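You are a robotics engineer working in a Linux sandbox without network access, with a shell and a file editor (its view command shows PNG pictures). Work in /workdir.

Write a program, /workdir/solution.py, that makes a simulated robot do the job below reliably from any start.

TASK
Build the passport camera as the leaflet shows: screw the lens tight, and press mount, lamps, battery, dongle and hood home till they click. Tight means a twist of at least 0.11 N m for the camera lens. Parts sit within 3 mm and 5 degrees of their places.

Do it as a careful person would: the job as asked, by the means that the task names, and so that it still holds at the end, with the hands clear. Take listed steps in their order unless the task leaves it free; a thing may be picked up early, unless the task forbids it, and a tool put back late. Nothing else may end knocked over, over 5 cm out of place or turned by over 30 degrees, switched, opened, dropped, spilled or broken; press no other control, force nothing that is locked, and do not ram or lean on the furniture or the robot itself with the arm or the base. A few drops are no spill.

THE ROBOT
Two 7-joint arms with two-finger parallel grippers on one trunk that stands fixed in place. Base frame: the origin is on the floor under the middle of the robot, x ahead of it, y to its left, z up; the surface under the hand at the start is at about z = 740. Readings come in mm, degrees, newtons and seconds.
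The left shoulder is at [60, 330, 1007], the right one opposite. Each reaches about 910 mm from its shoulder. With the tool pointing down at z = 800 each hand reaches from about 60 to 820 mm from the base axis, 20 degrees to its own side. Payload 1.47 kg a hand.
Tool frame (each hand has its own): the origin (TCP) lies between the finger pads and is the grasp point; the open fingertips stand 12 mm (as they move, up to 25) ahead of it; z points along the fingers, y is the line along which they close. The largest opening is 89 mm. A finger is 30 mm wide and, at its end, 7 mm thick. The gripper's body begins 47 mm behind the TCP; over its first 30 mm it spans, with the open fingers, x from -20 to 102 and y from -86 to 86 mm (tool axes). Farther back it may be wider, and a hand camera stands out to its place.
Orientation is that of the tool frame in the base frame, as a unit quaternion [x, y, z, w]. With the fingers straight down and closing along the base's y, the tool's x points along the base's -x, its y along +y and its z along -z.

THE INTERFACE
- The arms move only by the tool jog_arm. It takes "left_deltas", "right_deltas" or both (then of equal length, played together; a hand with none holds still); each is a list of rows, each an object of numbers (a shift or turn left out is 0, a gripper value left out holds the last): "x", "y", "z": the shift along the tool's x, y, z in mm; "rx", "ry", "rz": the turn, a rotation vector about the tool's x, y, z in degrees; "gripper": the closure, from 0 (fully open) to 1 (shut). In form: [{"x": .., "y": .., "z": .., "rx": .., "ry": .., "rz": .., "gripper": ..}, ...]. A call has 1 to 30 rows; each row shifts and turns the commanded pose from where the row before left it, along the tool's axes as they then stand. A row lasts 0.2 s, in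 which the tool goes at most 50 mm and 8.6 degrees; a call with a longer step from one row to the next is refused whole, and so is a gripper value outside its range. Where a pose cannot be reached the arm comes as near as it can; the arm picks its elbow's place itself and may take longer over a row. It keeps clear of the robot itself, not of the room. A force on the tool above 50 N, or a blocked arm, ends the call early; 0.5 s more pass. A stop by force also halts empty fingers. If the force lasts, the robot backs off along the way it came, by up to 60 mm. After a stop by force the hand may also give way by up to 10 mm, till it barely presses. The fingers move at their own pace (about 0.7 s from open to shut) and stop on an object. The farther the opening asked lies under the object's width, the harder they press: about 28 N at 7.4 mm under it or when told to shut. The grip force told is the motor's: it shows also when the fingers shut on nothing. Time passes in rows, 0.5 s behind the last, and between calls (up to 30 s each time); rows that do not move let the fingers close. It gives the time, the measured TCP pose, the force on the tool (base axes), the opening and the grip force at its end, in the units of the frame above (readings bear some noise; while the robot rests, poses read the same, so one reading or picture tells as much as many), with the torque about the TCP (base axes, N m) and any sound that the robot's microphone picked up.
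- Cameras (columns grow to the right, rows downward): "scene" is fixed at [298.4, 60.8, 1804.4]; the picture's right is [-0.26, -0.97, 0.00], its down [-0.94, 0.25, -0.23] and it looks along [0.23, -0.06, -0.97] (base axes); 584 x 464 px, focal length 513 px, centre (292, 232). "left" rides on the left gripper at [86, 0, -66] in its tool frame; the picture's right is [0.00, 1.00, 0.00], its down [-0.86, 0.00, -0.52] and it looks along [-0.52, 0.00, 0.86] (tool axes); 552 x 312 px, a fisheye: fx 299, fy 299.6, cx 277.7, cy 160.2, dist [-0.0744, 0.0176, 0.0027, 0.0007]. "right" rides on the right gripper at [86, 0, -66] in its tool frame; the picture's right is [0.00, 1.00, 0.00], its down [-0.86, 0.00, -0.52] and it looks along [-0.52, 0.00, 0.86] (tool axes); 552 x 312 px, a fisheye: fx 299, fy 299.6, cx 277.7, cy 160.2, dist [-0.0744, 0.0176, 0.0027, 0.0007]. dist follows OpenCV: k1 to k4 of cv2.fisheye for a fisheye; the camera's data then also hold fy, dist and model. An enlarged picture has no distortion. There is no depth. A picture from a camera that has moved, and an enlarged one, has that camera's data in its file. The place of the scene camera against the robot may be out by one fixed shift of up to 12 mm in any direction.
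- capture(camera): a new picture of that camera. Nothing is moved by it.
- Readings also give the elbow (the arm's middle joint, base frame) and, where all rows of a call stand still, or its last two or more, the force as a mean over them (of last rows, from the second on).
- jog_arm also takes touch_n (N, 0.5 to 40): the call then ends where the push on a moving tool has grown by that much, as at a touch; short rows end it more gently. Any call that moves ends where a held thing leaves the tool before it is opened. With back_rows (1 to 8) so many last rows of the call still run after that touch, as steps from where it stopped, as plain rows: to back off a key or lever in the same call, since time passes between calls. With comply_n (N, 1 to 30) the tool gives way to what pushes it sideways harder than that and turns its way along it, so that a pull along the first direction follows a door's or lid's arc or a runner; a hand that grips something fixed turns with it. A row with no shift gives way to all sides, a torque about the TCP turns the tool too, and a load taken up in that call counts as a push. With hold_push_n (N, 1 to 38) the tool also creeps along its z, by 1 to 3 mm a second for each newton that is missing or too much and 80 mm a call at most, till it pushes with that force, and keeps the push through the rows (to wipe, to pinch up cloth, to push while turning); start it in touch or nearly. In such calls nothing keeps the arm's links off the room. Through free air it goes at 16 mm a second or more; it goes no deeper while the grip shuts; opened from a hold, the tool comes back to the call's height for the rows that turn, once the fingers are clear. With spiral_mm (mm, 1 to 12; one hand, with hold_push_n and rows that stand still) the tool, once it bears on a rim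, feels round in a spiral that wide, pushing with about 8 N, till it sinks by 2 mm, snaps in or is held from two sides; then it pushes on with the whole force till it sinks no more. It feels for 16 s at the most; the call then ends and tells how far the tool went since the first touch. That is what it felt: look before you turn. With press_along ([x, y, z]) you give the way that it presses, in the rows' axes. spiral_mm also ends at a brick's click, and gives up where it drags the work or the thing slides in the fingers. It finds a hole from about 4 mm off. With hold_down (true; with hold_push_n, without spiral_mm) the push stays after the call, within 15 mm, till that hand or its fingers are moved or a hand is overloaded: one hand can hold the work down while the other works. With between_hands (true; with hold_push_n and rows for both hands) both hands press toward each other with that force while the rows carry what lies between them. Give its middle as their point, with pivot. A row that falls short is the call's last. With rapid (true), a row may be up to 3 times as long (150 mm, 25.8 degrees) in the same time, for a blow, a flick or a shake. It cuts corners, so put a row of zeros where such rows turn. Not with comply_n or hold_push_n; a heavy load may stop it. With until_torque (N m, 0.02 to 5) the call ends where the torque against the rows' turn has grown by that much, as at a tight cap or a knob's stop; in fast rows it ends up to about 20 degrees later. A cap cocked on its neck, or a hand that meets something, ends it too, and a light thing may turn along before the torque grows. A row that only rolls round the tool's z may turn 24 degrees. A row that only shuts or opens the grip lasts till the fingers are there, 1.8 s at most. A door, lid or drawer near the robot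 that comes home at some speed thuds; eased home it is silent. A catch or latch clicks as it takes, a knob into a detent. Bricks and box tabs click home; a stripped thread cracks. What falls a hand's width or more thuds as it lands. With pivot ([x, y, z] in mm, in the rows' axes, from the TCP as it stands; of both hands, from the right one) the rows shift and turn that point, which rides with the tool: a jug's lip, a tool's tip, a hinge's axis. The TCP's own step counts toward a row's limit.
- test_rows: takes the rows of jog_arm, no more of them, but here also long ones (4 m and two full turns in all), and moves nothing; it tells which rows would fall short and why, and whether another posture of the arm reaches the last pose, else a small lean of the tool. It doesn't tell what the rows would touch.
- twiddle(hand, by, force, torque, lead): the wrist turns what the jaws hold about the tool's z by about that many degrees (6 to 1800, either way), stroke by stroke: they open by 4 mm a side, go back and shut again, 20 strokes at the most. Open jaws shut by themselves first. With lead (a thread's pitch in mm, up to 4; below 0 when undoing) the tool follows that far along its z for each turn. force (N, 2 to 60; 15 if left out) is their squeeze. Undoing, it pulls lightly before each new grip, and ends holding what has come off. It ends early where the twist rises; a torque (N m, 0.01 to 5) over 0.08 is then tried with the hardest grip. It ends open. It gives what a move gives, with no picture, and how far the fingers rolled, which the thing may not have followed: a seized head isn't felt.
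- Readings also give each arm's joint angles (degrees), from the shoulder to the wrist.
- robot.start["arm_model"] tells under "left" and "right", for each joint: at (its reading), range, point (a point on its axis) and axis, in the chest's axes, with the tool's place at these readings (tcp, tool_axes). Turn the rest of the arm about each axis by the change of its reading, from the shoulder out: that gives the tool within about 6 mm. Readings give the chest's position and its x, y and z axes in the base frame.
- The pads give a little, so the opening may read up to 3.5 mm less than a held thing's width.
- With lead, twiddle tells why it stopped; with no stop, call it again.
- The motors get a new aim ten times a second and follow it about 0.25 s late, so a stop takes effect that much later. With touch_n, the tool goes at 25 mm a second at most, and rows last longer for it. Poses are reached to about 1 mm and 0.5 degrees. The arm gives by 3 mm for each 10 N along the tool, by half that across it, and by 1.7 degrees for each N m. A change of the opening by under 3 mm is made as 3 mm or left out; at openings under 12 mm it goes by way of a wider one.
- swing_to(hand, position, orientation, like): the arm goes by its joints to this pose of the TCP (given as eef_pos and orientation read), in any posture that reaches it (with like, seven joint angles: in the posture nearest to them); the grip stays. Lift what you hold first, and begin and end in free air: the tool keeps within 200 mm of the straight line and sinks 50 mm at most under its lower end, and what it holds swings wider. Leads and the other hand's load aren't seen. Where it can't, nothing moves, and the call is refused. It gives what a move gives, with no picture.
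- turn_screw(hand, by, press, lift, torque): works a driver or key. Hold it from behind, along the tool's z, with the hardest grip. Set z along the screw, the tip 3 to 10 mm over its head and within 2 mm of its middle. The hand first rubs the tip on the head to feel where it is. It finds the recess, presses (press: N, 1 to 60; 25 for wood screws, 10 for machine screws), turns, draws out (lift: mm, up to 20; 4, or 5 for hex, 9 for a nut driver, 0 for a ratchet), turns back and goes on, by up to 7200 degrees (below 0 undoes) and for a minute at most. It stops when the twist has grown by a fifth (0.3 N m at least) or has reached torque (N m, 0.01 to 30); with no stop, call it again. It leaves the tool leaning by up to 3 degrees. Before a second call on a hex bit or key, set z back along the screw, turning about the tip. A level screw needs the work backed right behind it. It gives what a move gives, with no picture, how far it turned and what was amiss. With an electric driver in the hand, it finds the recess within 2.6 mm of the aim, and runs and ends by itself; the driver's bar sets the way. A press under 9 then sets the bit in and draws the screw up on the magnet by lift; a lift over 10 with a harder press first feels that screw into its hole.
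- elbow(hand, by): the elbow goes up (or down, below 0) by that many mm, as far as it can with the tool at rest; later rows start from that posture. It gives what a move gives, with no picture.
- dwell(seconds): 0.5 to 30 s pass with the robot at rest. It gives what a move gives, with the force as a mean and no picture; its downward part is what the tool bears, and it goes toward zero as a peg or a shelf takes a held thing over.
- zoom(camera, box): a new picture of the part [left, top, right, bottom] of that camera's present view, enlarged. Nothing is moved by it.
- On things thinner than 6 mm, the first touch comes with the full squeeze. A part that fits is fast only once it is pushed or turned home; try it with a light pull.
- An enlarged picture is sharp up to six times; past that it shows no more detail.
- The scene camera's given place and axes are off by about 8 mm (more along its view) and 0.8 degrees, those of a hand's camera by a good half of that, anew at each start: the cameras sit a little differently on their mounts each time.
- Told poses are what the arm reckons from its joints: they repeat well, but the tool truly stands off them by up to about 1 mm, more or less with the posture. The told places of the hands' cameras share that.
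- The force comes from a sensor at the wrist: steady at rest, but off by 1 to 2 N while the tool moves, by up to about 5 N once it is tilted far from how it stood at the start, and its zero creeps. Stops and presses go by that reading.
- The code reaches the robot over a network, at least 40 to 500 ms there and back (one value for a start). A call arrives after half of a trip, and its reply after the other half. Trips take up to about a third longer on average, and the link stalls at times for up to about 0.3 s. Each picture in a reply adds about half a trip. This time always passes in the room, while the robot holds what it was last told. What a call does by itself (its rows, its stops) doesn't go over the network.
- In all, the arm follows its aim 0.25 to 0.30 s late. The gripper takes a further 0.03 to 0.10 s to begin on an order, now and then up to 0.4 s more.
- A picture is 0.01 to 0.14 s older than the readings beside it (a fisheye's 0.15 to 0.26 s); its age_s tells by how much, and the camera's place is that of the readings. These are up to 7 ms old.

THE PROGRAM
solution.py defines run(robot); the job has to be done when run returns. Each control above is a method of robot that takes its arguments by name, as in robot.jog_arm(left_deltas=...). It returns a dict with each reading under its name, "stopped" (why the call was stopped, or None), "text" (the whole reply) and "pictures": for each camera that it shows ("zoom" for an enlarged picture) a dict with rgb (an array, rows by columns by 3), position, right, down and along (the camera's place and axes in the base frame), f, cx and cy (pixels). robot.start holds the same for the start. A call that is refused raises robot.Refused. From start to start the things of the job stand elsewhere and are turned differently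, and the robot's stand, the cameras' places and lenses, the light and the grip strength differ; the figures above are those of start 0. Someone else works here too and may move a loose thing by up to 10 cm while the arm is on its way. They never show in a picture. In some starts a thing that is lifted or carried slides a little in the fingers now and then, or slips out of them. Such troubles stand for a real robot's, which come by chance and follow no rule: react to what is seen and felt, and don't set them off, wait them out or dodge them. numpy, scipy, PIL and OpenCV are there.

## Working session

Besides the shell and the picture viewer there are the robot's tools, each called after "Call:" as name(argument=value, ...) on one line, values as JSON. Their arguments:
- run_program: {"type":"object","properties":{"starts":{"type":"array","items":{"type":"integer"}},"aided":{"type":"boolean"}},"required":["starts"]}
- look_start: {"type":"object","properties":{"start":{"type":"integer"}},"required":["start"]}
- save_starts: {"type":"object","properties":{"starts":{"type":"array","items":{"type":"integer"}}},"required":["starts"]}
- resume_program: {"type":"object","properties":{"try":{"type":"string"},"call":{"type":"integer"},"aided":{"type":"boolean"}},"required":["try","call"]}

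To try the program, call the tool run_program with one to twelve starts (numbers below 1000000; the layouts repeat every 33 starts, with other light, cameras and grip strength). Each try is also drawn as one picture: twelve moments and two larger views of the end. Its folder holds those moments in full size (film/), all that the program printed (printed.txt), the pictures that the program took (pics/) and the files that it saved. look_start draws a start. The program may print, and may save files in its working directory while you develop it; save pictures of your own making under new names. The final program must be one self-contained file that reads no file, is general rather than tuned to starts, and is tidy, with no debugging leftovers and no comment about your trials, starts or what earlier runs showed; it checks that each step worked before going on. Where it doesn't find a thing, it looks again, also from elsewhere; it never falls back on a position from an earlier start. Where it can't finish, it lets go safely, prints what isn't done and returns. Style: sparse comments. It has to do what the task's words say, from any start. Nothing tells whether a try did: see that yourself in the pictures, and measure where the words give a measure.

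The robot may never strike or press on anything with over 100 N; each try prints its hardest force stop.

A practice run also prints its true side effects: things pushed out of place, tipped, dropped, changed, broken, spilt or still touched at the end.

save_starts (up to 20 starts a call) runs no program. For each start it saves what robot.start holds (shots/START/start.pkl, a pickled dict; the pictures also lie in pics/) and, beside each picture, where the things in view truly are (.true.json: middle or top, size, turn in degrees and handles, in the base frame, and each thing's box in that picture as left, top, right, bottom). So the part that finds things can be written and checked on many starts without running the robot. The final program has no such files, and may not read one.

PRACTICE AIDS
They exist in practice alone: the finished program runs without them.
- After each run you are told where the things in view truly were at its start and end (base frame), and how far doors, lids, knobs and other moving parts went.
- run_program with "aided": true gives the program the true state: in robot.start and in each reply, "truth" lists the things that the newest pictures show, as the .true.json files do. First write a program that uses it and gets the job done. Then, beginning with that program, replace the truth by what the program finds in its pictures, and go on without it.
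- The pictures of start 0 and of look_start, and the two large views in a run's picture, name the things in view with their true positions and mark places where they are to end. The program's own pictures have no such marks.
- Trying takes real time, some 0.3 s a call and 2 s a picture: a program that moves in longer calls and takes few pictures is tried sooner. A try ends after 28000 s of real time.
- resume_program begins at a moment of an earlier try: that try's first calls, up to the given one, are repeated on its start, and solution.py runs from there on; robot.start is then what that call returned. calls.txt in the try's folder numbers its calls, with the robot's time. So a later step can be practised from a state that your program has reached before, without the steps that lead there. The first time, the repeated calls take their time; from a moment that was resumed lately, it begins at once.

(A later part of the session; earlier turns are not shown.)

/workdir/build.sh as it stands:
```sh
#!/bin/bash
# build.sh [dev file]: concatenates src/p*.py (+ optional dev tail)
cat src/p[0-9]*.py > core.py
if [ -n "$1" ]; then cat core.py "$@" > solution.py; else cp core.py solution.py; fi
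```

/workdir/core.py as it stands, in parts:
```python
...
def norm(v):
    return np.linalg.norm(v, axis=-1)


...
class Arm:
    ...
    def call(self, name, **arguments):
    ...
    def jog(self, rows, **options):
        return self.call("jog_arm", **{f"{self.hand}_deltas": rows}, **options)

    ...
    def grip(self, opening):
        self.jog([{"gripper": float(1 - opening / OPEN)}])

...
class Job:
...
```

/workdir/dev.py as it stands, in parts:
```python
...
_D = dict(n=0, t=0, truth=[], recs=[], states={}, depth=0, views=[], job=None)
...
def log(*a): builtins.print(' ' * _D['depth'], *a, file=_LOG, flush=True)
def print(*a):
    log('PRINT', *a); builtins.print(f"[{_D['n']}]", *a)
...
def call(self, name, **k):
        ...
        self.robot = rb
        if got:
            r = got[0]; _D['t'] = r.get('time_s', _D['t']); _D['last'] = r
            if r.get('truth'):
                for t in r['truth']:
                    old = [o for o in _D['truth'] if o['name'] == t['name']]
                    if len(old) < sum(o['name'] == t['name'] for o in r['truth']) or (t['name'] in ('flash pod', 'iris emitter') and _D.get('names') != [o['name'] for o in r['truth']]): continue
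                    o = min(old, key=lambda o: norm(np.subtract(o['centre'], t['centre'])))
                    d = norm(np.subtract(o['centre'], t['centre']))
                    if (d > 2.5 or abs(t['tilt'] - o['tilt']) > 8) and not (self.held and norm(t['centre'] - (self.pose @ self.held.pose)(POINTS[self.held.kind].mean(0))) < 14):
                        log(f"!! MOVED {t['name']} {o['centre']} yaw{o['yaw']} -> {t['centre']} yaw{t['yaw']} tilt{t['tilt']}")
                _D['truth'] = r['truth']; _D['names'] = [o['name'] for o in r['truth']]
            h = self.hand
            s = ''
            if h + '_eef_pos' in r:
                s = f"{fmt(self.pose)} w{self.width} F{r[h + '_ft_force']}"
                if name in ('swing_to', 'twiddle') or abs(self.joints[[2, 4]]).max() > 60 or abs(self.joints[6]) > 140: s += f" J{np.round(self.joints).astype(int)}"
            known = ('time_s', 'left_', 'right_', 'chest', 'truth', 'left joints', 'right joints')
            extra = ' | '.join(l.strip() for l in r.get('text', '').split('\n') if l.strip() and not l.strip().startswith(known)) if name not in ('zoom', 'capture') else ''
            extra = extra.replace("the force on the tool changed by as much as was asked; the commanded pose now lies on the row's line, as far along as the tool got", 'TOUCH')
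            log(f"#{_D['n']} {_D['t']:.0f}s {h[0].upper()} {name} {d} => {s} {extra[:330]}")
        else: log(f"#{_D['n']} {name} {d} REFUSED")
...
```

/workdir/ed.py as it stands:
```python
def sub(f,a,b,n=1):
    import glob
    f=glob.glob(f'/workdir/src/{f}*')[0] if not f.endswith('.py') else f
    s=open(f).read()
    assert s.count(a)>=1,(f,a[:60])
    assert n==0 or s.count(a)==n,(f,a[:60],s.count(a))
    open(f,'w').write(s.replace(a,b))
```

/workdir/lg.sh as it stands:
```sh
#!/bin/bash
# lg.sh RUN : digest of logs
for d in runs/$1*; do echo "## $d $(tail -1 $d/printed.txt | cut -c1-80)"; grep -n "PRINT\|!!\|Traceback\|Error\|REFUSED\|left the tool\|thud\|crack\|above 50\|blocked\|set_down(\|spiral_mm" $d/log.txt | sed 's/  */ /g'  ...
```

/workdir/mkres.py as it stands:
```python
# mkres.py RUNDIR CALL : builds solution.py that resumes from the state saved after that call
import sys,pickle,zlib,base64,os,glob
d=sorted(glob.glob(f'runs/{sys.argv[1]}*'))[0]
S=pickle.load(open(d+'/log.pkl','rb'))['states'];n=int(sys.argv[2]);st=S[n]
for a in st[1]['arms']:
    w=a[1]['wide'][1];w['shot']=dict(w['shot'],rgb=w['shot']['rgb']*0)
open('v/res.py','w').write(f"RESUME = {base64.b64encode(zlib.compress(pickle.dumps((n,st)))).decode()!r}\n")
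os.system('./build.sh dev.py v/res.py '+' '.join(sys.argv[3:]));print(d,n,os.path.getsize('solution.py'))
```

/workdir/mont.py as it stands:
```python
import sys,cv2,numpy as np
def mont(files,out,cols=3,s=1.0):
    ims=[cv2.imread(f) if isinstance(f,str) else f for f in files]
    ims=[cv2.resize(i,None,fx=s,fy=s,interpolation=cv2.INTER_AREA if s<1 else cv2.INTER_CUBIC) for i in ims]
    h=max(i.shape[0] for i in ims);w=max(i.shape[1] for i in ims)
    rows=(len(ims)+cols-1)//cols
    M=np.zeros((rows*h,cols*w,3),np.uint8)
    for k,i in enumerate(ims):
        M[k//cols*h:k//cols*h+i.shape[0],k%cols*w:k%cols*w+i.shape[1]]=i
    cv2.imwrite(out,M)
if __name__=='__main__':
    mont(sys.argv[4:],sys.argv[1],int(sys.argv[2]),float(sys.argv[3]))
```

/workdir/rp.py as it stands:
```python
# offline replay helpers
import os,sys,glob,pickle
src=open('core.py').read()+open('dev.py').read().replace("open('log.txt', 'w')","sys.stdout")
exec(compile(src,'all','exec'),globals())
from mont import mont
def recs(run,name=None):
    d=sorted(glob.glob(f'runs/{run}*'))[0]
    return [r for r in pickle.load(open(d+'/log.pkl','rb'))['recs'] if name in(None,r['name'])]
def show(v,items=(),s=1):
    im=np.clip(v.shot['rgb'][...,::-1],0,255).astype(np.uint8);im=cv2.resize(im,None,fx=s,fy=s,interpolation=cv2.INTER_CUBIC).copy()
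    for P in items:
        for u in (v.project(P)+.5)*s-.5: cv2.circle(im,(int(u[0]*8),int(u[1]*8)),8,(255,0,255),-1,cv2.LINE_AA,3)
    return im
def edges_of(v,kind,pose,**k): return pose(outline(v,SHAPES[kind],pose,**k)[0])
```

```bash
cd /workdir && ./lg.sh 012; cat runs/012_start0/printed.txt | cut -c1-600 | tail -5; awk '/INSTALL battery/,0' runs/012_start0/log.txt | grep -v "fit \|choose\|zoom" | sed 's/  */ /g' | cut -c1-420 | grep -A100 "insert(" | head -100
```

```text
## runs/012_start0 calls 292 time 738.6
131: !! MOVED lens filter [621.0, 51.0, 786.0] yaw-38.0 -> [621.0, 51.0, 783.0] yaw-39.0 tilt0
416: !! MOVED camera housing [618.0, 19.0, 760.0] yaw-93.0 -> [615.0, 18.0, 760.0] yaw-95.0 tilt0
417: !! MOVED lens mount [620.0, 49.0, 777.0] yaw-93.0 -> [618.0, 47.0, 777.0] yaw-95.0 tilt0
418: !! MOVED flash pod [680.0, 46.0, 777.0] yaw33.0 -> [678.0, 42.0, 777.0] yaw32.0 tilt0
419: !! MOVED flash pod [660.0, 4.0, 777.0] yaw-151.0 -> [657.0, 2.0, 777.0] yaw-152.0 tilt0
420: !! MOVED iris emitter [616.0, -11.0, 777.0] yaw107.0 -> [613.0, -12.0, 777.0] yaw105.0 tilt0
421: !! MOVED flash pod [575.0, 9.0, 777.0] yaw1.0 -> [572.0, 9.0, 777.0] yaw0.0 tilt0
422: !! MOVED flash pod [664.0, 89.0, 777.0] yaw-44.0 -> [664.0, 86.0, 777.0] yaw-46.0 tilt0
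432: !! MOVED camera battery [638.0, -73.0, 781.0] yaw-94.0 -> [638.0, -73.0, 777.0] yaw-95.0 tilt0
453: set_down( L <384.0,-227.7,746.0 yaw150.0 z0.000>)
484: !! MOVED camera housing [615.0, 18.0, 760.0] yaw-95.0 -> [613.0, 16.0, 760.0] yaw-96.0 tilt0
485: !! MOVED flash pod [678.0, 43.0, 777.0] yaw32.0 -> [676.0, 40.0, 777.0] yaw31.0 tilt0
486: !! MOVED flash pod [657.0, 2.0, 777.0] yaw-152.0 -> [654.0, 0.0, 777.0] yaw-153.0 tilt0
487: !! MOVED iris emitter [613.0, -12.0, 777.0] yaw105.0 -> [610.0, -13.0, 777.0] yaw104.0 tilt0
488: !! MOVED flash pod [664.0, 86.0, 777.0] yaw-46.0 -> [662.0, 84.0, 777.0] yaw-47.0 tilt0
489: !! MOVED camera battery [638.0, -73.0, 777.0] yaw-95.0 -> [634.0, -74.0, 777.0] yaw-95.0 tilt0
## runs/012_start1 calls 329 time 745.7
131: !! MOVED lens filter [631.0, 41.0, 786.0] yaw-112.0 -> [631.0, 41.0, 783.0] yaw-110.0 tilt0
214: #122 218s R jog_arm 0.0 => <687.1,14.2,813.3 y45 p16> w0.0 F[-2.2, -1.4, 4.1] heard: snap | stops so far: 1 | stopped in row 5 (right hand): the arm was blocked; the commanded pose is n
252: #144 259s R jog_arm 0.0 => <669.8,92.4,814.6 y30 p25> w0.0 F[0.6, 0.2, 0.8] heard: snap | stops so far: 2 | stopped in row 5 (right hand): the arm was blocked; the commanded pose is now
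419: !! MOVED camera housing [636.0, 12.0, 760.0] yaw-80.0 -> [631.0, 9.0, 760.0] yaw-83.0 tilt0
420: !! MOVED sensor board [631.0, 42.0, 772.0] yaw-81.0 -> [628.0, 39.0, 772.0] yaw-83.0 tilt0
421: !! MOVED lens filter [631.0, 41.0, 783.0] yaw-110.0 -> [628.0, 38.0, 783.0] yaw-112.0 tilt0
422: !! MOVED lens mount [631.0, 41.0, 777.0] yaw100.0 -> [627.0, 38.0, 777.0] yaw97.0 tilt0
423: !! MOVED flash pod [680.0, 7.0, 777.0] yaw69.0 -> [675.0, 1.0, 777.0] yaw67.0 tilt0
424: !! MOVED flash pod [572.0, 31.0, 777.0] yaw82.0 -> [568.0, 31.0, 777.0] yaw80.0 tilt0
425: !! MOVED iris emitter [641.0, -18.0, 777.0] yaw-57.0 -> [635.0, -21.0, 777.0] yaw-60.0 tilt0
426: !! MOVED flash pod [596.0, -8.0, 777.0] yaw-161.0 -> [590.0, -9.0, 777.0] yaw-163.0 tilt0
427: !! MOVED flash pod [690.0, 51.0, 777.0] yaw98.0 -> [687.0, 46.0, 777.0] yaw95.0 tilt0
428: !! MOVED flash pod [666.0, 90.0, 777.0] yaw57.0 -> [664.0, 86.0, 777.0] yaw54.0 tilt0
438: !! MOVED camera battery [671.0, -75.0, 781.0] yaw98.0 -> [671.0, -75.0, 777.0] yaw98.0 tilt0
457: set_down( R <544.0,-252.3,746.0 yaw30.0 z0.000>)
485: PRINT dongle: the housing is not where it was
489: set_down( R <448.0,-180.0,745.9 yaw90.0 z0.003>)
541: !! MOVED iris emitter [635.0, -21.0, 777.0] yaw-60.0 -> [633.0, -23.0, 777.0] yaw-60.0 tilt0
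542: !! MOVED camera battery [672.0, -75.0, 777.0] yaw98.0 -> [670.0, -77.0, 777.0] yaw98.0 tilt0
553: !! MOVED signing dongle [593.0, -84.0, 792.0] yaw96.0 -> [595.0, -86.0, 788.0] yaw97.0 tilt4
## runs/012_start2 calls 305 time 686.0
436: !! MOVED camera battery [686.0, -81.0, 780.0] yaw169.0 -> [686.0, -81.0, 777.0] yaw169.0 tilt1
475: !! MOVED signing dongle [672.0, -155.0, 792.0] yaw169.0 -> [672.0, -155.0, 788.0] yaw169.0 tilt1
496: set_down( L <480.0,120.0,740.0 yaw-15.0 z1.000>)
## runs/012_start3 calls 308 time 674.9
75: !! MOVED sensor board [668.0, 157.0, 775.0] yaw-96.0 -> [667.0, 157.0, 772.0] yaw-96.0 tilt0
421: !! MOVED lens mount [668.0, 156.0, 777.0] yaw-96.0 -> [665.0, 157.0, 777.0] yaw-98.0 tilt0
422: !! MOVED iris emitter [661.0, 96.0, 777.0] yaw3.0 -> [658.0, 97.0, 777.0] yaw1.0 tilt0
423: !! MOVED flash pod [621.0, 118.0, 777.0] yaw-166.0 -> [618.0, 120.0, 777.0] yaw-167.0 tilt0
424: !! MOVED flash pod [705.0, 109.0, 777.0] yaw-147.0 -> [702.0, 109.0, 777.0] yaw-148.0 tilt0
425: !! MOVED flash pod [608.0, 162.0, 777.0] yaw86.0 -> [606.0, 164.0, 777.0] yaw85.0 tilt0
436: !! MOVED camera battery [680.0, 36.0, 781.0] yaw83.0 -> [680.0, 36.0, 777.0] yaw83.0 tilt0
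479: !! MOVED camera lens [550.0, 399.0, 762.0] yaw-171.0 -> [563.0, 456.0, 762.0] yaw-173.0 tilt0
482: !! MOVED camera lens [563.0, 456.0, 762.0] yaw-173.0 -> [564.0, 464.0, 762.0] yaw-172.0 tilt1
489: PRINT lens: the lens is not where it was
491: !! MOVED camera lens [564.0, 464.0, 762.0] yaw-172.0 -> [566.0, 471.0, 762.0] yaw-172.0 tilt0
581: #306 668s L jog_arm 0.0 => <665.4,157.7,862.8 y-15 p0> w39.7 F[-0.3, 0.4, 0.9] stopped in row 5 (left hand): the held thing left the tool; the commanded pose is now the measured one
calls 292 time 738.6
 insert( R <643.4,-69.8,766.0 yaw86.9 z1.000> (88.00 30.00 26))
 #218 459s R jog_arm 0.0 => <643.9,-69.5,825.1 y-3 p-0> w33.9 F[-0.4, -0.4, -0.2] 
 sight( R (88.00 30.00 26))
 -> <643.4,-70.1,766.0 yaw86.9 z1.000> hold <-0.0,0.0,33.5 y-90 p0> at <643.8,-69.7,791.6 yaw87.0 z1.000> TRUE [644.0, -70.0, 803.0] yaw-93.0 tilt0 z[791.0, 814.0] housing <618.2,19.4,740.0 yaw-93.1 z1.000> TRUE [618.0, 19.0, 760.0] yaw-93.0 tilt0 z[740.0, 781.0]
 #220 461s R jog_arm 0.0 => <644.0,-70.4,809.8 y-3 p-1> w33.9 F[-0.5, -0.5, -0.2] 
 #221 463s R jog_arm 0.0 => <643.6,-69.8,807.4 y-3 p-1> w33.9 F[-1.3, -0.2, 0.3] stopped in row 4 (right hand): TOUCH
 #222 465s R jog_arm 0.0 => <643.4,-70.0,805.7 y-3 p-0> w33.9 F[-2.4, -0.5, 6.7] 
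 !! MOVED camera housing [618.0, 19.0, 760.0] yaw-93.0 -> [615.0, 18.0, 760.0] yaw-95.0 tilt0
 !! MOVED lens mount [620.0, 49.0, 777.0] yaw-93.0 -> [618.0, 47.0, 777.0] yaw-95.0 tilt0
 !! MOVED flash pod [680.0, 46.0, 777.0] yaw33.0 -> [678.0, 42.0, 777.0] yaw32.0 tilt0
 !! MOVED flash pod [660.0, 4.0, 777.0] yaw-151.0 -> [657.0, 2.0, 777.0] yaw-152.0 tilt0
 !! MOVED iris emitter [616.0, -11.0, 777.0] yaw107.0 -> [613.0, -12.0, 777.0] yaw105.0 tilt0
 !! MOVED flash pod [575.0, 9.0, 777.0] yaw1.0 -> [572.0, 9.0, 777.0] yaw0.0 tilt0
 !! MOVED flash pod [664.0, 89.0, 777.0] yaw-44.0 -> [664.0, 86.0, 777.0] yaw-46.0 tilt0
 #223 477s R jog_arm 0.0 => <637.8,-74.1,804.1 y-4 p-0> w33.9 F[-0.8, 0.0, 1.1] the right tool went since the first touch: [-5.5, -4.0, -1.9] | stopped in row 5 (right hand): it sank and bears again, or is held from two sides; the commanded pose is now the measured one
 #224 479s R jog_arm 0.0 => <637.5,-74.2,803.8 y-4 p1> w33.9 F[-6.5, -2.8, 20.6] 
 #225 481s R jog_arm 0.0 => <637.8,-74.0,803.9 y-4 p0> w33.9 F[-1.8, -0.7, 2.7] 
 #226 482s R jog_arm 0.0 => <637.7,-74.0,802.5 y-4 p0> w41.1 F[-0.5, -0.4, 0.4] 
 #227 484s R jog_arm 0.0 => <637.7,-74.0,830.8 y-4 p0> w41.1 F[-0.6, -0.3, 0.4] 
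 press( R battery (88.00 30.00 26))
 #228 486s R jog_arm 0.0 => <643.7,-69.8,831.1 y0 p-0> w0.0 F[-0.6, -0.4, 0.5] 
 #229 490s R jog_arm 0.0 => <643.1,-70.7,817.2 y0 p-0> w0.0 F[-0.7, -0.6, 1.2] stopped in row 13 (right hand): TOUCH
 #230 492s R jog_arm 0.0 => <643.4,-69.8,816.4 y0 p0> w0.0 F[-4.5, -1.7, 21.0] 
 !! MOVED camera battery [638.0, -73.0, 781.0] yaw-94.0 -> [638.0, -73.0, 777.0] yaw-95.0 tilt0
 #231 494s R jog_arm 0.0 => <643.4,-69.3,812.8 y0 p0> w0.0 F[-2.1, -1.1, 4.1] heard: snap | stops so far: 1, the hardest at 54 N | stopped in row 5 (right hand): the force on the tool passed its limit at 54 N (the readings are from after the stop); the commanded pose is now the measured one
 #232 496s R jog_arm 0.0 => <643.7,-69.2,812.7 y0 p0> w0.0 F[-0.9, -0.7, 3.0] stops so far: 1, the hardest at 54 N
 #233 497s R jog_arm 0.0 => <643.6,-69.1,836.8 y0 p0> w0.0 F[-0.6, -0.5, 0.4] stops so far: 1, the hardest at 54 N
 -> 0.35 
 ==== DONE battery TRUE [638.0, -73.0, 777.0] yaw-95.0 tilt0 z[766.0, 788.0] want [643.4 -70.1 766. ]
 ==== INSTALL dongle [ 88. -45. 26.] after call 233
 take( dongle<444.6,-156.6,746.0 yaw-120.0 z0.000> (88.00 -45.00 26))
 park( R)
 #234 504s R jog_arm 0.0 => <328.6,-529.6,959.9 y-30 p-0> w0.0 F[-0.6, -0.5, 0.4] stops so far: 1, the hardest at 54 N
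 #235 511s L jog_arm 0.0 => <417.9,-140.0,816.3 y-30 p0> w32.7 F[0.1, 0.6, 0.0] stops so far: 1, the hardest at 54 N
 examine( L dongle<444.6,-156.6,746.0 yaw-120.0 z0.000>)
 -> None dongle<442.1,-160.2,746.0 yaw-129.6 z0.000>TRUE [424.0, -147.0, 746.0] yaw-130.0 tilt90 z[740.0, 752.0]
 #237 514s L jog_arm 0.0 => <417.9,-139.8,816.3 y-40 p-0> w32.7 F[0.1, -0.1, -0.1] stops so far: 1, the hardest at 54 N
 #238 518s L jog_arm 0.0 => <417.4,-139.4,766.5 y-40 p0> w32.7 F[0.0, 0.5, 0.0] stops so far: 1, the hardest at 54 N
 #239 519s L jog_arm 1.4142135623730951 => <417.5,-139.5,766.8 y-40 p0> w18.9 F[0.4, 0.2, 0.2] stops so far: 1, the hardest at 54 N
 -> (Plan(10.1 l <417.5,-139.8,766.7 y-40 p0> w18.6 o33 -> <384.0,-227.7,746.0 yaw150.0 z0.000>) False) 
 set_down( L <384.0,-227.7,746.0 yaw150.0 z0.000>)
 #240 524s L jog_arm 75.95393340703298 => <400.0,-200.0,797.1 y-120 p0> w18.9 F[-0.1, 0.1, -0.1] stops so far: 1, the hardest at 54 N
 #241 526s L jog_arm 22.02271554554524 => <400.9,-199.6,774.9 y-120 p0> w18.9 F[0.3, 0.1, 0.1] stops so far: 1, the hardest at 54 N
 #242 529s L jog_arm 8.0 => <401.2,-200.5,767.1 y-120 p0> w18.9 F[0.4, 0.1, 0.4] stops so far: 1, the hardest at 54 N | stopped in row 9 (left hand): TOUCH
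 #243 531s L jog_arm 0.0 => <401.2,-200.5,767.1 y-120 p0> w32.7 F[0.3, 0.3, 0.0] stops so far: 1, the hardest at 54 N
 #244 533s L jog_arm 0.0 => <400.5,-200.4,802.1 y-120 p0> w32.7 F[0.3, 0.3, -0.2] stops so far: 1, the hardest at 54 N
 take( dongle<384.0,-227.7,746.0 yaw150.0 z0.000> (88.00 -45.00 26))
 park( L)
 #245 540s L jog_arm 0.0 => <330.9,519.0,958.7 y27 p-0> w32.7 F[0.4, 0.0, -0.1] stops so far: 1, the hardest at 54 N
 #246 541s L jog_arm 0.0 => <330.0,530.5,959.0 y30 p0> w32.7 F[0.3, 0.2, 0.1] stops so far: 1, the hardest at 54 N
 #247 547s R jog_arm 0.0 => <401.5,-196.7,820.7 y60 p-38> w32.7 F[-1.5, -0.6, 0.2] stops so far: 1, the hardest at 54 N
 examine( R dongle<384.0,-227.7,746.0 yaw150.0 z0.000>)
 -> None dongle<385.1,-227.9,745.9 yaw150.4 z0.000>TRUE [396.0, -209.0, 746.0] yaw150.0 tilt90 z[740.0, 752.0]
 #249 548s R jog_arm 0.0 => <402.7,-196.9,820.9 y60 p-38> w32.7 F[-1.4, -0.4, 0.0] stops so far: 1, the hardest at 54 N
 #250 552s R jog_arm 0.0 => <402.6,-196.7,770.4 y60 p-38> w32.7 F[-1.4, -0.3, -0.2] stops so far: 1, the hardest at 54 N
 #251 554s R jog_arm 0.0 => <402.7,-196.6,770.6 y61 p-38> w18.9 F[-1.4, -0.4, 0.1] stops so far: 1, the hardest at 54 N
 -> (Plan(5.9 r <402.7,-196.9,770.6 y60 p-38> w18.6 o33 -> <568.5,-66.0,766.0 yaw86.9 z1.000>) True) 
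 insert( R <568.5,-66.0,766.0 yaw86.9 z1.000> (88.00 -45.00 26))
 #252 559s R jog_arm 235.42727114758816 => <544.2,-63.9,828.8 y-3 p52> w18.9 F[-0.4, -0.2, 1.0] J[104 59 -78 136 -44 -19 107] stops so far: 1, the hardest at 54 N
 sight( R (88.00 -45.00 26))
 -> <563.6,-66.9,765.7 yaw85.3 z1.000> hold <-12.9,0.1,41.6 y-90 p-0> at <569.3,-65.2,793.2 yaw87.0 z1.000> TRUE [569.0, -66.0, 814.0] yaw87.0 tilt1 z[792.0, 836.0] housing <615.6,17.2,740.0 yaw-94.7 z1.000> TRUE [615.0, 18.0, 760.0] yaw-95.0 tilt0 z[740.0, 781.0]
 #254 561s R jog_arm 14.89966442575134 => <539.1,-64.5,814.8 y-5 p52> w18.9 F[-0.3, -0.1, 0.7] J[104 60 -76 136 -42 -18 108] stops so far: 1, the hardest at 54 N
 #255 563s R jog_arm 4.123105625617661 => <538.6,-64.5,810.2 y-4 p52> w18.9 F[-0.4, 0.2, -0.3] J[104 61 -75 136 -42 -18 108] stops so far: 1, the hardest at 54 N | stopped in row 5 (right hand): TOUCH
 #256 565s R jog_arm 1.0 => <538.3,-64.5,808.7 y-5 p53> w18.9 F[0.0, 0.5, 6.5] J[105 62 -76 136 -41 -19 108] stops so far: 1, the hardest at 54 N
 !! MOVED camera housing [615.0, 18.0, 760.0] yaw-95.0 -> [613.0, 16.0, 760.0] yaw-96.0 tilt0
 !! MOVED flash pod [678.0, 43.0, 777.0] yaw32.0 -> [676.0, 40.0, 777.0] yaw31.0 tilt0
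 !! MOVED flash pod [657.0, 2.0, 777.0] yaw-152.0 -> [654.0, 0.0, 777.0] yaw-153.0 tilt0
 !! MOVED iris emitter [613.0, -12.0, 777.0] yaw105.0 -> [610.0, -13.0, 777.0] yaw104.0 tilt0
 !! MOVED flash pod [664.0, 86.0, 777.0] yaw-46.0 -> [662.0, 84.0, 777.0] yaw-47.0 tilt0
 !! MOVED camera battery [638.0, -73.0, 777.0] yaw-95.0 -> [634.0, -74.0, 777.0] yaw-95.0 tilt0
 #257 582s R jog_arm 4.242640687119285 => <535.0,-65.2,805.3 y-4 p53> w18.9 F[4.7, 0.9, 7.9] J[106 64 -75 138 -35 -20 105] the right tool went since the first touch: [-3.4, -0.7, -3.3] | stops so far: 1, the hardest at 54 N
 #258 584s R jog_arm 3.1622776601683795 => <534.3,-65.1,802.0 y-5 p55> w18.9 F[6.2, 1.3, 14.9] J[106 66 -74 138 -33 -21 106] heard: snap | stops so far: 1, the hardest at 54 N
 #259 586s R jog_arm 0.0 => <534.8,-64.9,802.5 y-5 p53> w18.9 F[6.5, 2.3, -0.3] J[105 63 -74 138 -35 -19 105] stops so far: 1, the hardest at 54 N
 #260 588s R jog_arm 0.0 => <534.8,-65.0,802.4 y-5 p53> w26.1 F[-0.3, -0.1, 0.9] J[105 63 -74 138 -34 -19 105] stops so far: 1, the hardest at 54 N
 #261 590s R jog_arm 0.0 => <532.0,-65.1,836.3 y-5 p53> w26.1 F[-0.3, 0.0, 0.7] J[108 55 -78 139 -38 -15 101] stops so far: 1, the hardest at 54 N
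 ==== DONE dongle TRUE [559.0, -67.0, 789.0] yaw85.0 tilt1 z[767.0, 811.0] want [563.6 -66.9 766. ]
 ==== INSTALL lens [-30. 0. 39.] after call 261
 take( lens<488.6,400.2,740.0 yaw0.0 z1.000> (-30.00 0.00 39))
 park( R)
 #262 595s R jog_arm 0.0 => <327.5,-529.1,958.8 y-30 p0> w26.1 F[-0.7, -0.1, 0.5] J[ 114 30 -154 143 14 64 -19] stops so far: 1, the hardest at 54 N
 #263 597s R jog_arm 0.0 => <328.4,-528.9,960.0 y-30 p-0> w26.1 F[-0.5, -0.3, 0.5] J[ 113 29 -153 143 14 65 -19] stops so far: 1, the hardest at 54 N
 #264 600s L jog_arm 0.0 => <488.4,399.7,829.6 y-0 p-0> w56.1 F[0.2, 0.5, 0.2] stops so far: 1, the hardest at 54 N
 examine( L lens<488.6,400.2,740.0 yaw0.0 z1.000>)
 -> None lens<488.3,401.1,739.9 yaw0.0 z1.000>TRUE [488.0, 400.0, 762.0] yaw-179.0 tilt0 z[740.0, 784.0]
 #266 602s L jog_arm 0.0 => <488.6,401.0,829.6 y-0 p-0> w56.1 F[0.2, 0.2, -0.1] stops so far: 1, the hardest at 54 N
 #267 606s L jog_arm 0.0 => <487.8,401.0,779.8 y-0 p-0> w56.1 F[0.2, 0.2, 0.0] stops so far: 1, the hardest at 54 N
 #268 608s L jog_arm 0.0 => <487.9,400.9,780.1 y-0 p-0> w42.0 F[0.1, 0.1, 0.5] stops so far: 1, the hardest at 54 N
 -> (Plan(1.9 l <488.3,401.1,779.7 y0 p0> w42 o56 -> <618.1,47.1,779.0 yaw-30.0 z1.000>) True) 
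 insert( L <618.1,47.1,779.0 yaw-30.0 z1.000> (-30.00 0.00 39))
 #269 613s L jog_arm 0.0 => <617.6,46.8,836.0 y-30 p-0> w42.0 F[0.6, 0.4, -1.0] stops so far: 1, the hardest at 54 N
 sight( L (-30.00 0.00 39))
 -> <616.1,47.1,778.8 yaw-29.9 z1.000> hold <0.4,-0.1,40.8 y-0 p-0> at <617.9,46.8,795.2 yaw-29.9 z1.000> TRUE [617.0, 46.0, 818.0] yaw152.0 tilt0 z[796.0, 840.0] housing <613.2,17.0,740.0 yaw-95.6 z1.000> TRUE [613.0, 16.0, 760.0] yaw-96.0 tilt0 z[740.0, 781.0]
 #271 615s L jog_arm 0.0 => <615.0,47.4,829.3 y-30 p-0> w42.0 F[-0.1, 0.2, -1.0] stops so far: 1, the hardest at 54 N
 #272 617s L jog_arm 0.0 => <615.3,46.8,821.6 y-30 p-0> w42.0 F[0.2, 0.6, 0.3] stops so far: 1, the hardest at 54 N | stopped in row 7 (left hand): TOUCH
 #273 619s L jog_arm 0.0 => <615.2,46.8,821.6 y-30 p-0> w42.0 F[-1.2, 1.6, 7.0] stops so far: 1, the hardest at 54 N
 screw( L <616.1,47.1,778.8 yaw-29.9 z1.000>)
 #274 649s L twiddle 0.0 => <615.3,46.7,820.1 y150 p-1> w42.0 F[0.2, 0.1, -0.1] J[ -5 48 44 86 -36 61 -163] heard: pop | stops so far: 1, the hardest at 54 N | fingers rolled: 540.0 | strokes: 4 | stopped: it has come off its thread and is still held
 #275 696s L twiddle 0.0 => <616.4,47.9,819.7 y-152 p0> w62.1 F[-0.1, 0.2, -0.1] J[ 3 43 31 87 -25 57 -111] stops so far: 1, the hardest at 54 N | fingers rolled: 488.0 | strokes: 5 | stopped: the twist at the wrist rose to the torque asked for
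 -> True 
 -> True 
```

```bash
cd /workdir && python - <<'EOF'
from ed import sub
sub('dev.py',"d = norm(np.subtract(o['centre'], t['centre']))\n                    if (d > 2.5","dd = norm(np.subtract(o['centre'], t['centre']))\n                    if (self.held is None or t['name'] == 'camera housing' or dd > 9) and (dd > 5 or t['name'] == 'camera housing' and dd > 1.8")
sub('dev.py',"            log(f\"#{_D['n']} {_D['t']:.0f}s","            extra = re.sub(r'stops so far[^|]*\\|?|; the commanded pose is now the measured one|stopped in row |\\((left|right) hand\\)', '', extra)\n            log(f\"#{_D['n']} {_D['t']:.0f}s")
EOF
for s in 0 1 2 3; do echo "## $s"; awk '/ screw\(/,0' runs/012_start$s/log.txt | grep  "twiddle\|DONE\|hold_push\|TOUCH\|heard\|left the" | sed 's/  */ /g; s/stops so far[^|]*//' | cut -c1-300; done; grep -h "pop" runs/00*/printed.txt | head -3; grep -h "DONE dongle\|DONE batt" runs/012*/log.txt
```

```text
## 0
 #274 649s L twiddle 0.0 => <615.3,46.7,820.1 y150 p-1> w42.0 F[0.2, 0.1, -0.1] J[ -5 48 44 86 -36 61 -163] heard: pop | | fingers rolled: 540.0 | strokes: 4 | stopped: it has come off its thread and is still held
 #275 696s L twiddle 0.0 => <616.4,47.9,819.7 y-152 p0> w62.1 F[-0.1, 0.2, -0.1] J[ 3 43 31 87 -25 57 -111] | fingers rolled: 488.0 | strokes: 5 | stopped: the twist at the wrist rose to the torque asked for
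 ==== DONE lens TRUE [615.0, 47.0, 802.0] yaw153.0 tilt0 z[780.0, 824.0] want [616.1 46.9 779. ]
 #286 724s L jog_arm 0.0 => <616.2,47.5,851.0 y-30 p0> w51.3 F[0.0, -0.2, -0.1] | stopped in row 10 (left hand): TOUCH
 #288 728s L jog_arm 0.0 => <616.2,46.6,848.0 y-30 p1> w51.3 F[-0.6, -0.5, 17.8] heard: snap | 
 ==== DONE hood TRUE [615.0, 47.0, 827.0] yaw-39.0 tilt0 z[815.0, 839.0] want [615.9 47.2 815. ]
## 1
 #308 629s R twiddle 0.0 => <625.2,37.0,819.6 y-80 p-0> w41.6 F[0.2, 0.1, 0.0] J[ 30 50 5 68 -4 62 115] heard: pop | | fingers rolled: 290.0 | strokes: 3 | stopped: it has come off its thread and is still held
 #309 643s R twiddle 0.0 => <624.7,36.3,820.3 y-29 p-0> w41.6 F[0.7, 0.3, -0.1] J[26 50 10 69 -8 62 66] | fingers rolled: 129.0 | strokes: 2 | stopped: it has come off its thread and is still held
 #310 658s R twiddle 0.0 => <624.9,36.3,820.8 y24 p1> w41.6 F[0.5, 0.5, 0.5] J[ 22 50 17 69 -14 62 16] | fingers rolled: 127.0 | strokes: 3 | stopped: it has come off its thread and is still held
 #311 705s R twiddle 0.0 => <624.7,36.6,822.5 y22 p1> w62.1 F[0.6, -0.3, -0.2] J[26 49 11 70 -9 61 16] | fingers rolled: 530.0 | strokes: 6 | stopped: the twist at the wrist rose to the torque asked for
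 ==== DONE lens TRUE [626.0, 37.0, 802.0] yaw149.0 tilt0 z[780.0, 824.0] want [625.4 37.4 779. ]
 #323 733s L jog_arm 0.0 => <627.1,37.0,850.4 y-30 p-0> w50.8 F[0.1, -0.1, 0.8] | stopped in row 11 (left hand): TOUCH
 #325 736s L jog_arm 0.0 => <627.6,36.6,847.1 y-30 p1> w50.8 F[-0.5, -0.2, 17.2] heard: snap | 
 ==== DONE hood TRUE [627.0, 37.0, 827.0] yaw-167.0 tilt0 z[815.0, 839.0] want [626.5 36.8 815. ]
## 2
 #285 619s L twiddle 0.0 => <564.3,-87.0,820.4 y-46 p-1> w61.9 F[0.2, 0.3, -0.4] J[36 46 5 75 -5 60 -3] heard: snap | | fingers rolled: 900.0 | strokes: 7
 #286 625s L twiddle 0.0 => <565.0,-87.5,820.2 y-127 p-1> w42.1 F[-0.2, -0.2, -0.4] J[ 26 47 20 75 -18 61 -78] heard: pop | | fingers rolled: 82.0 | strokes: 2 | stopped: it has come off its thread and is still held
 #287 649s L twiddle 0.0 => <565.1,-87.6,821.7 y-48 p-1> w62.9 F[0.1, 0.3, -0.4] J[35 46 6 74 -6 60 -5] | fingers rolled: 93.0 | strokes: 4 | stopped: the twist at the wrist rose to the torque asked for
 ==== DONE lens TRUE [565.0, -87.0, 802.0] yaw-100.0 tilt0 z[780.0, 824.0] want [564.9 -87.7 779. ]
 #298 671s L jog_arm 0.0 => <565.2,-86.8,850.7 y-45 p-0> w52.0 F[0.2, 0.1, 0.3] | stopped in row 10 (left hand): TOUCH
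 #300 674s L jog_arm 0.0 => <564.4,-87.0,847.6 y-45 p1> w52.0 F[-0.9, 0.6, 17.4] heard: snap | 
 ==== DONE hood TRUE [565.0, -87.0, 827.0] yaw-72.0 tilt0 z[815.0, 839.0] want [565.2 -87.5 815. ]
## 3
 #284 576s L twiddle 0.0 => <666.2,157.6,820.5 y165 p-0> w41.6 F[-1.3, 0.2, 0.4] J[ -9 45 34 84 -28 59 -164] heard: pop | fingers rolled: 540.0 | strokes: 4 | stopped: it has come off its thread and is still held
 #285 613s L twiddle 0.0 => <665.7,157.6,819.8 y-143 p0> w41.6 F[0.3, -0.7, 0.9] J[ -4 43 26 84 -21 58 -116] fingers rolled: 488.0 | strokes: 4 | stopped: it has come off its thread and is still held
 #286 627s L twiddle 1.0 => <665.6,157.4,819.7 y-130 p1> w61.9 F[-0.4, 0.0, 0.2] J[ -2 43 24 84 -18 58 -104] heard: snap | fingers rolled: 30.0 | strokes: 2 | stopped: the twist at the wrist rose to the torque asked for
 ==== DONE lens TRUE [665.0, 157.0, 800.0] yaw164.0 tilt0 z[778.0, 822.0] want [665.6 157.7 779. ]
 #297 651s L jog_arm 0.0 => <666.5,157.7,851.3 y-14 p15> w52.1 F[-0.8, 0.0, 0.6] stopped in row 9 (left hand): TOUCH
 #304 664s L jog_arm 0.0 => <665.9,157.1,863.8 y-15 p0> w39.9 F[-0.6, 0.2, 0.3] stopped in row 16 (left hand): TOUCH
 #305 666s L jog_arm 0.0 => <665.3,156.9,862.6 y-15 p1> w36.8 F[-3.6, 0.3, 20.3] heard: snap
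 #306 668s L jog_arm 0.0 => <665.4,157.7,862.8 y-15 p0> w39.7 F[-0.3, 0.4, 0.9] stopped in row 5 (left hand): the held thing left the tool; the commanded pose is now the measured one
 ==== DONE hood TRUE [665.0, 157.0, 827.0] yaw139.0 tilt0 z[815.0, 839.0] want [665.9 157.7 815. ]
 ==== DONE battery TRUE [638.0, -73.0, 777.0] yaw-95.0 tilt0 z[766.0, 788.0] want [643.4 -70.1 766. ]
 ==== DONE dongle TRUE [559.0, -67.0, 789.0] yaw85.0 tilt1 z[767.0, 811.0] want [563.6 -66.9 766. ]
 ==== DONE battery TRUE [671.0, -75.0, 777.0] yaw98.0 tilt0 z[766.0, 788.0] want [679.2 -69.  766. ]
 ==== DONE dongle TRUE [594.0, -86.0, 788.0] yaw97.0 tilt7 z[766.0, 811.0] want [597.1 -84.2 766. ]
 ==== DONE battery TRUE [686.0, -81.0, 777.0] yaw169.0 tilt1 z[766.0, 788.0] want [688.3 -79.5 766. ]
 ==== DONE dongle TRUE [672.0, -155.0, 788.0] yaw169.0 tilt1 z[766.0, 810.0] want [ 671.7 -154.   766. ]
 ==== DONE battery TRUE [680.0, 36.0, 777.0] yaw83.0 tilt0 z[766.0, 788.0] want [685.9  36.1 766. ]
 ==== DONE dongle TRUE [604.0, 46.0, 788.0] yaw84.0 tilt5 z[766.0, 811.0] want [610.3  44.1 766. ]
```

```bash
cd /workdir && cut -c1-330 runs/009_start0/printed.txt | head -30; python - <<'EOF'
from rp import *
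for s in range(4):
    R=recs(f'012_start{s}')
    for r in R[-3:]:
        print(s,r['name'],r['n'],[(t['name'][-6:],t['foot_top_z'],t['tilt']) for t in r['truth_after'] if t['name'] in('lens mount','camera lens','lens filter','sensor board')])
EOF
```

```text
[24.2, 38.8, 3.0, 85.7, -2.4, 55.5, 27.8]
 push 6 None 0.25 None 1.9 l [620.7  50.6 825.7]  F [0.2, 0.1, 5.6] w 42.0 27.8  
8 None [0.02, 0.01, 0.01] [-0.2, 45.2, 36.1, 85.2, -29.0, 59.3, -137.1]
l [619.7  52.1 819.4]  F [0.2, -0.2, -0.2] w 62.1 0.1  ['fingers rolled: 180.0', 'strokes: 2']
   TRUTH camera housing [618.0, 21.0, 760.0] -93.0 0 [740.0, 781.0]
   TRUTH camera lens [619.0, 51.0, 803.0] 2.0 0 [781.0, 825.0]
29 None [-0.01, 0.06, 0.01] [0.5, 45.2, 35.4, 84.6, -28.3, 59.6, -137.6]
l [620.   51.3 819.6]  F [0.5, 0.1, 0.1] w 62.1 0.0  ['fingers rolled: 360.0', 'strokes: 3']
   TRUTH camera housing [618.0, 21.0, 760.0] -93.0 0 [740.0, 781.0]
   TRUTH camera lens [619.0, 51.0, 802.0] 1.0 0 [780.0, 824.0]
49 the twist at the wrist rose to the torque asked for [-0.02, 0.03, 0.02] [6.7, 43.0, 26.7, 84.4, -21.3, 58.5, -97.7]
l [619.8  51.3 818.9]  F [0.2, 0.2, 0.2] w 62.7 0.1 the twist at the wrist rose to the torque asked for ['fingers rolled: 518.0', 'strokes: 5']
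   TRUTH camera housing [618.0, 21.0, 760.0] -93.0 0 [740.0, 781.0]
   TRUTH camera lens [619.0, 51.0, 801.0] 177.0 0 [779.0, 823.0]
13 the twist at the wrist rose to the torque asked for [-0.03, 0.01, 0.02] [6.4, 43.2, 27.2, 84.3, -21.7, 58.7, -100.5]
l [619.8  51.3 818.9]  F [0.1, 0.2, 0.3] w 61.5 0.0 the twist at the wrist rose to the torque asked for ['fingers rolled: 1.0', 'strokes: 2']
   TRUTH camera housing [618.0, 21.0, 760.0] -93.0 0 [740.0, 781.0]
   TRUTH camera lens [619.0, 51.0, 801.0] 172.0 0 [779.0, 823.0]
PICK hood
l [684.6 438.6 777.3]  F [0.5, 0.2, 0.0] w 51.6 28.4  
l [684.1 438.8 846. ] err [ 0.1  0.1 -0.4] F [0.4, -0.1, -0.1] w 51.6 27.8  
l [621.7  51.3 887.8] err [1.62 0.25 0.4 ] F [0.6, 0.1, 0.0] w 51.3 27.8  
l [621.9  51.5 858.9] err [ 1.82  0.45 26.5 ] F [0.3, 0.2, -0.1] w 51.3 27.8 stopped in row 18 (left hand): the force on the tool changed by as muc 
 push 8 None 0.25 None 2.0 l [620.6  51.9 853. ]  F [-0.3, -0.4, 6.4] w 51.3 27.6  
 push 14 None 0.25 None 1.9 l [620.5  51.8 852.8]  F [-0.6, 0.2, 14.1] w 51.3 26.8  
 push 20 None 0.25 None 1.9 l [619.6  51.5 851.2]  F [-2.6, 0.3, 19.9] w 51.3 27.6  ['heard: snap']
l [619.8  50.2 851.4]  F [0.4, 0.2, -0.1] w 60.3 0.0  
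r [644.2 -69.3 817.8] err [ 0.17 -0.28  5.25] F [-0.5, -0.3, 0.9] w 0.0 22.6 stopped in row 8 (right hand): the force on the tool changed by as muc 
 push 14 None 0.3 None 2.0 r [644.1 -69.3 817.3]  F [-2.0, -1.5, 15.1] w 0.0 22.0  
 push 20 None 0.3 None 1.9 r [643.8 -68.9 816.8]  F [-2.1, -0.5, 20.9] w 0.0 22.1  
 PRINT 0 sight 269 [(' board', [766.0, 777.0], 0), ('filter', [778.0, 788.0], 0), (' mount', [770.0, 784.0], 0), ('a lens', [796.0, 840.0], 0)]
[0] 0 sight 269 [(' board', [766.0, 777.0], 0), ('filter', [778.0, 788.0], 0), (' mount', [770.0, 784.0], 0), ('a lens', [796.0, 840.0], 0)]
 PRINT 0 examine 278 [(' board', [766.0, 777.0], 0), ('filter', [779.0, 789.0], 0), (' mount', [771.0, 785.0], 0), ('a lens', [780.0, 824.0], 0)]
[0] 0 examine 278 [(' board', [766.0, 777.0], 0), ('filter', [779.0, 789.0], 0), (' mount', [771.0, 785.0], 0), ('a lens', [780.0, 824.0], 0)]
 PRINT 0 sight 283 [(' board', [766.0, 777.0], 0), ('filter', [779.0, 789.0], 0), (' mount', [771.0, 785.0], 0), ('a lens', [780.0, 824.0], 0)]
[0] 0 sight 283 [(' board', [766.0, 777.0], 0), ('filter', [779.0, 789.0], 0), (' mount', [771.0, 785.0], 0), ('a lens', [780.0, 824.0], 0)]
 PRINT 1 sight 303 [(' board', [766.0, 777.0], 0), ('filter', [778.0, 788.0], 0), (' mount', [770.0, 784.0], 0), ('a lens', [795.0, 839.0], 0)]
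[0] 1 sight 303 [(' board', [766.0, 777.0], 0), ('filter', [778.0, 788.0], 0), (' mount', [770.0, 784.0], 0), ('a lens', [795.0, 839.0], 0)]
 PRINT 1 examine 315 [(' board', [766.0, 777.0], 0), ('filter', [779.0, 789.0], 0), (' mount', [771.0, 785.0], 0), ('a lens', [780.0, 824.0], 0)]
[0] 1 examine 315 [(' board', [766.0, 777.0], 0), ('filter', [779.0, 789.0], 0), (' mount', [771.0, 785.0], 0), ('a lens', [780.0, 824.0], 0)]
 PRINT 1 sight 320 [(' board', [766.0, 777.0], 0), ('filter', [779.0, 789.0], 0), (' mount', [771.0, 785.0], 0), ('a lens', [780.0, 824.0], 0)]
[0] 1 sight 320 [(' board', [766.0, 777.0], 0), ('filter', [779.0, 789.0], 0), (' mount', [771.0, 785.0], 0), ('a lens', [780.0, 824.0], 0)]
 PRINT 2 sight 280 [(' board', [766.0, 777.0], 0), ('filter', [778.0, 788.0], 0), (' mount', [770.0, 784.0], 0), ('a lens', [796.0, 840.0], 0)]
[0] 2 sight 280 [(' board', [766.0, 777.0], 0), ('filter', [778.0, 788.0], 0), (' mount', [770.0, 784.0], 0), ('a lens', [796.0, 840.0], 0)]
 PRINT 2 examine 290 [(' board', [766.0, 777.0], 0), ('filter', [779.0, 789.0], 0), (' mount', [771.0, 785.0], 0), ('a lens', [780.0, 824.0], 0)]
[0] 2 examine 290 [(' board', [766.0, 777.0], 0), ('filter', [779.0, 789.0], 0), (' mount', [771.0, 785.0], 0), ('a lens', [780.0, 824.0], 0)]
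 PRINT 2 sight 295 [(' board', [766.0, 777.0], 0), ('filter', [779.0, 789.0], 0), (' mount', [771.0, 785.0], 0), ('a lens', [780.0, 824.0], 0)]
[0] 2 sight 295 [(' board', [766.0, 777.0], 0), ('filter', [779.0, 789.0], 0), (' mount', [771.0, 785.0], 0), ('a lens', [780.0, 824.0], 0)]
 PRINT 3 sight 279 [(' board', [766.0, 777.0], 0), ('filter', [778.0, 788.0], 0), (' mount', [770.0, 784.0], 0), ('a lens', [796.0, 840.0], 0)]
[0] 3 sight 279 [(' board', [766.0, 777.0], 0), ('filter', [778.0, 788.0], 0), (' mount', [770.0, 784.0], 0), ('a lens', [796.0, 840.0], 0)]
 PRINT 3 examine 289 [(' board', [766.0, 777.0], 0), ('filter', [778.0, 788.0], 0), (' mount', [770.0, 784.0], 0), ('a lens', [778.0, 822.0], 0)]
[0] 3 examine 289 [(' board', [766.0, 777.0], 0), ('filter', [778.0, 788.0], 0), (' mount', [770.0, 784.0], 0), ('a lens', [778.0, 822.0], 0)]
 PRINT 3 sight 294 [(' board', [766.0, 777.0], 0), ('filter', [778.0, 788.0], 0), (' mount', [770.0, 784.0], 0), ('a lens', [778.0, 822.0], 0)]
[0] 3 sight 294 [(' board', [766.0, 777.0], 0), ('filter', [778.0, 788.0], 0), (' mount', [770.0, 784.0], 0), ('a lens', [778.0, 822.0], 0)]
```

```bash
cd /workdir && grep -n "INSTALL lens" runs/012*/log.txt; cat > v/e1.py <<'EOF'

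def tz(): return [(t['name'][-5:],t['centre'],t['yaw']) for t in _D['truth'] if t['name'] in('lens mount','camera lens','camera housing')]
def screw(self, arm, goal):
    arm.held=None
    def turn(a,step=20,**k):
        n=int(np.ceil(abs(a)/step));r=arm.jog([{'rz':a/n}]*n,**k);log('   M',r[arm.hand+'_moment'],'j7',arm.joints[6],tz());return r
    def regrip(a):
        arm.grip(52);turn(-a,24);arm.grip(0)
    for i in range(2): turn(60,hold_push_n=6,until_torque=.15)
    regrip(240)
    for i in range(3): turn(80,hold_push_n=6,until_torque=.15)
    regrip(240)
    try:
        for i in range(3): turn(80,hold_push_n=6,until_torque=.15,comply_n=1)
    except Setback as e: log(e)
    regrip(240)
    for i in range(3): turn(80,until_torque=.15,comply_n=1)
    regrip(240)
    for i in range(6):
        if turn(40,5,hold_push_n=6,until_torque=.12)['stopped']: break
    r=arm.call('dwell',seconds=.5);log(r[arm.hand+'_moment'])
    for i in range(3): turn(3,1,hold_push_n=6)
    raise SystemExit
Job.screw=screw
EOF
python mkres.py 012_start1 $(grep "INSTALL lens" runs/012_start1/log.txt | head -1 | awk '{print $NF}') v/e1.py
```

```text
runs/012_start0/log.txt:496: ==== INSTALL lens [-30.   0.  39.] after call 261
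runs/012_start1/log.txt:559: ==== INSTALL lens [-30.   0.  39.] after call 297
runs/012_start2/log.txt:481: ==== INSTALL lens [-30.   0.  39.] after call 262
runs/012_start3/log.txt:474: ==== INSTALL lens [-30.   0.  39.] after call 254
runs/012_start3/log.txt:514: ==== INSTALL lens [-30.   0.  39.] after call 272
runs/012_start1 297 100483
```

Call:
resume_program(try="012_start1", call=297, aided=true)

```text
start 1: the program ran to its end; ended at 670 s after 43 calls; force stops 0; side effects: pc lens is still touched; picture: runs/013_start1/film.png
truly, at the start (base frame, mm): camera housing middle [636.0, 12.0, 760.0], turned -80.0 degrees; sensor board middle [583.0, 191.0, 756.0], turned -90.0 degrees; lens filter middle [487.0, -15.0, 745.0], turned -112.0 degrees; lens mount middle [694.0, 299.0, 747.0], turned 51.0 degrees; camera lens middle [429.0, 177.0, 762.0], turned 158.0 degrees; lens hood middle [466.0, 326.0, 752.0], turned -139.0 degrees; iris emitter middle [476.0, -363.0, 750.0], turned 98.0 degrees; flash pod middle [649.0, -250.0, 750.0], turned 39.0 degrees; flash pod middle [488.0, -153.0, 750.0], turned 67.0 degrees; flash pod middle [504.0, -100.0, 750.0], turned 111.0 degrees; iris emitter middle [638.0, -165.0, 750.0], turned -57.0 degrees; flash pod middle [511.0, -194.0, 750.0], turned -176.0 degrees; flash pod middle [673.0, -385.0, 750.0], turned 68.0 degrees; flash pod middle [568.0, -225.0, 750.0], turned 41.0 degrees; camera battery middle [828.0, -261.0, 751.0], turned -17.0 degrees; signing dongle middle [742.0, -354.0, 746.0], turned -125.0 degrees
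truly, at the end (base frame, mm): camera housing middle [630.0, 7.0, 760.0], turned -83.0 degrees; sensor board middle [626.0, 37.0, 772.0], turned -83.0 degrees; lens filter middle [627.0, 36.0, 783.0], turned -113.0 degrees; lens mount middle [626.0, 36.0, 777.0], turned 96.0 degrees; camera lens middle [626.0, 36.0, 800.0], turned 147.0 degrees; lens hood middle [466.0, 326.0, 752.0], turned -139.0 degrees; iris emitter middle [619.0, 96.0, 777.0], turned 140.0 degrees; flash pod middle [673.0, -1.0, 777.0], turned 66.0 degrees; flash pod middle [566.0, 29.0, 777.0], turned 80.0 degrees; flash pod middle [579.0, 73.0, 777.0], turned 124.0 degrees; iris emitter middle [633.0, -23.0, 777.0], turned -60.0 degrees; flash pod middle [589.0, -11.0, 777.0], turned -164.0 degrees; flash pod middle [685.0, 44.0, 777.0], turned 95.0 degrees; flash pod middle [663.0, 84.0, 777.0], turned 54.0 degrees; camera battery middle [670.0, -77.0, 777.0], turned 98.0 degrees; signing dongle middle [594.0, -86.0, 788.0], turned 97.0 degrees
Traceback (most recent call last):
  File "solution.py", line 1527, in run
    try: _run(robot)
         ~~~~^^^^^^^
  File "solution.py", line 1371, in run
    job.build()
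    ~~~~~~~~~^^
  File "solution.py", line 1361, in build
    self.install(kind, place)
    ~~~~~~~~~~~~^^^^^^^^^^^^^
  File "solution.py", line 1506, in install
    _install(self, kind, place, *a)
    ~~~~~~~~^^^^^^^^^^^^^^^^^^^^^^^
  File "solution.py", line 1332, in install
    self.insert(arm, plan.goal, place)
    ~~~~~~~~~~~^^^^^^^^^^^^^^^^^^^^^^^
  File "solution.py", line 1476, in g
    out = f(*a, **k)
  File "solution.py", line 1283, in insert
    return self.screw(arm, goal)
           ~~~~~~~~~~^^^^^^^^^^^
  File "solution.py", line 1556, in screw
    raise SystemExit
SystemExit

calls 340 time 669.5
```

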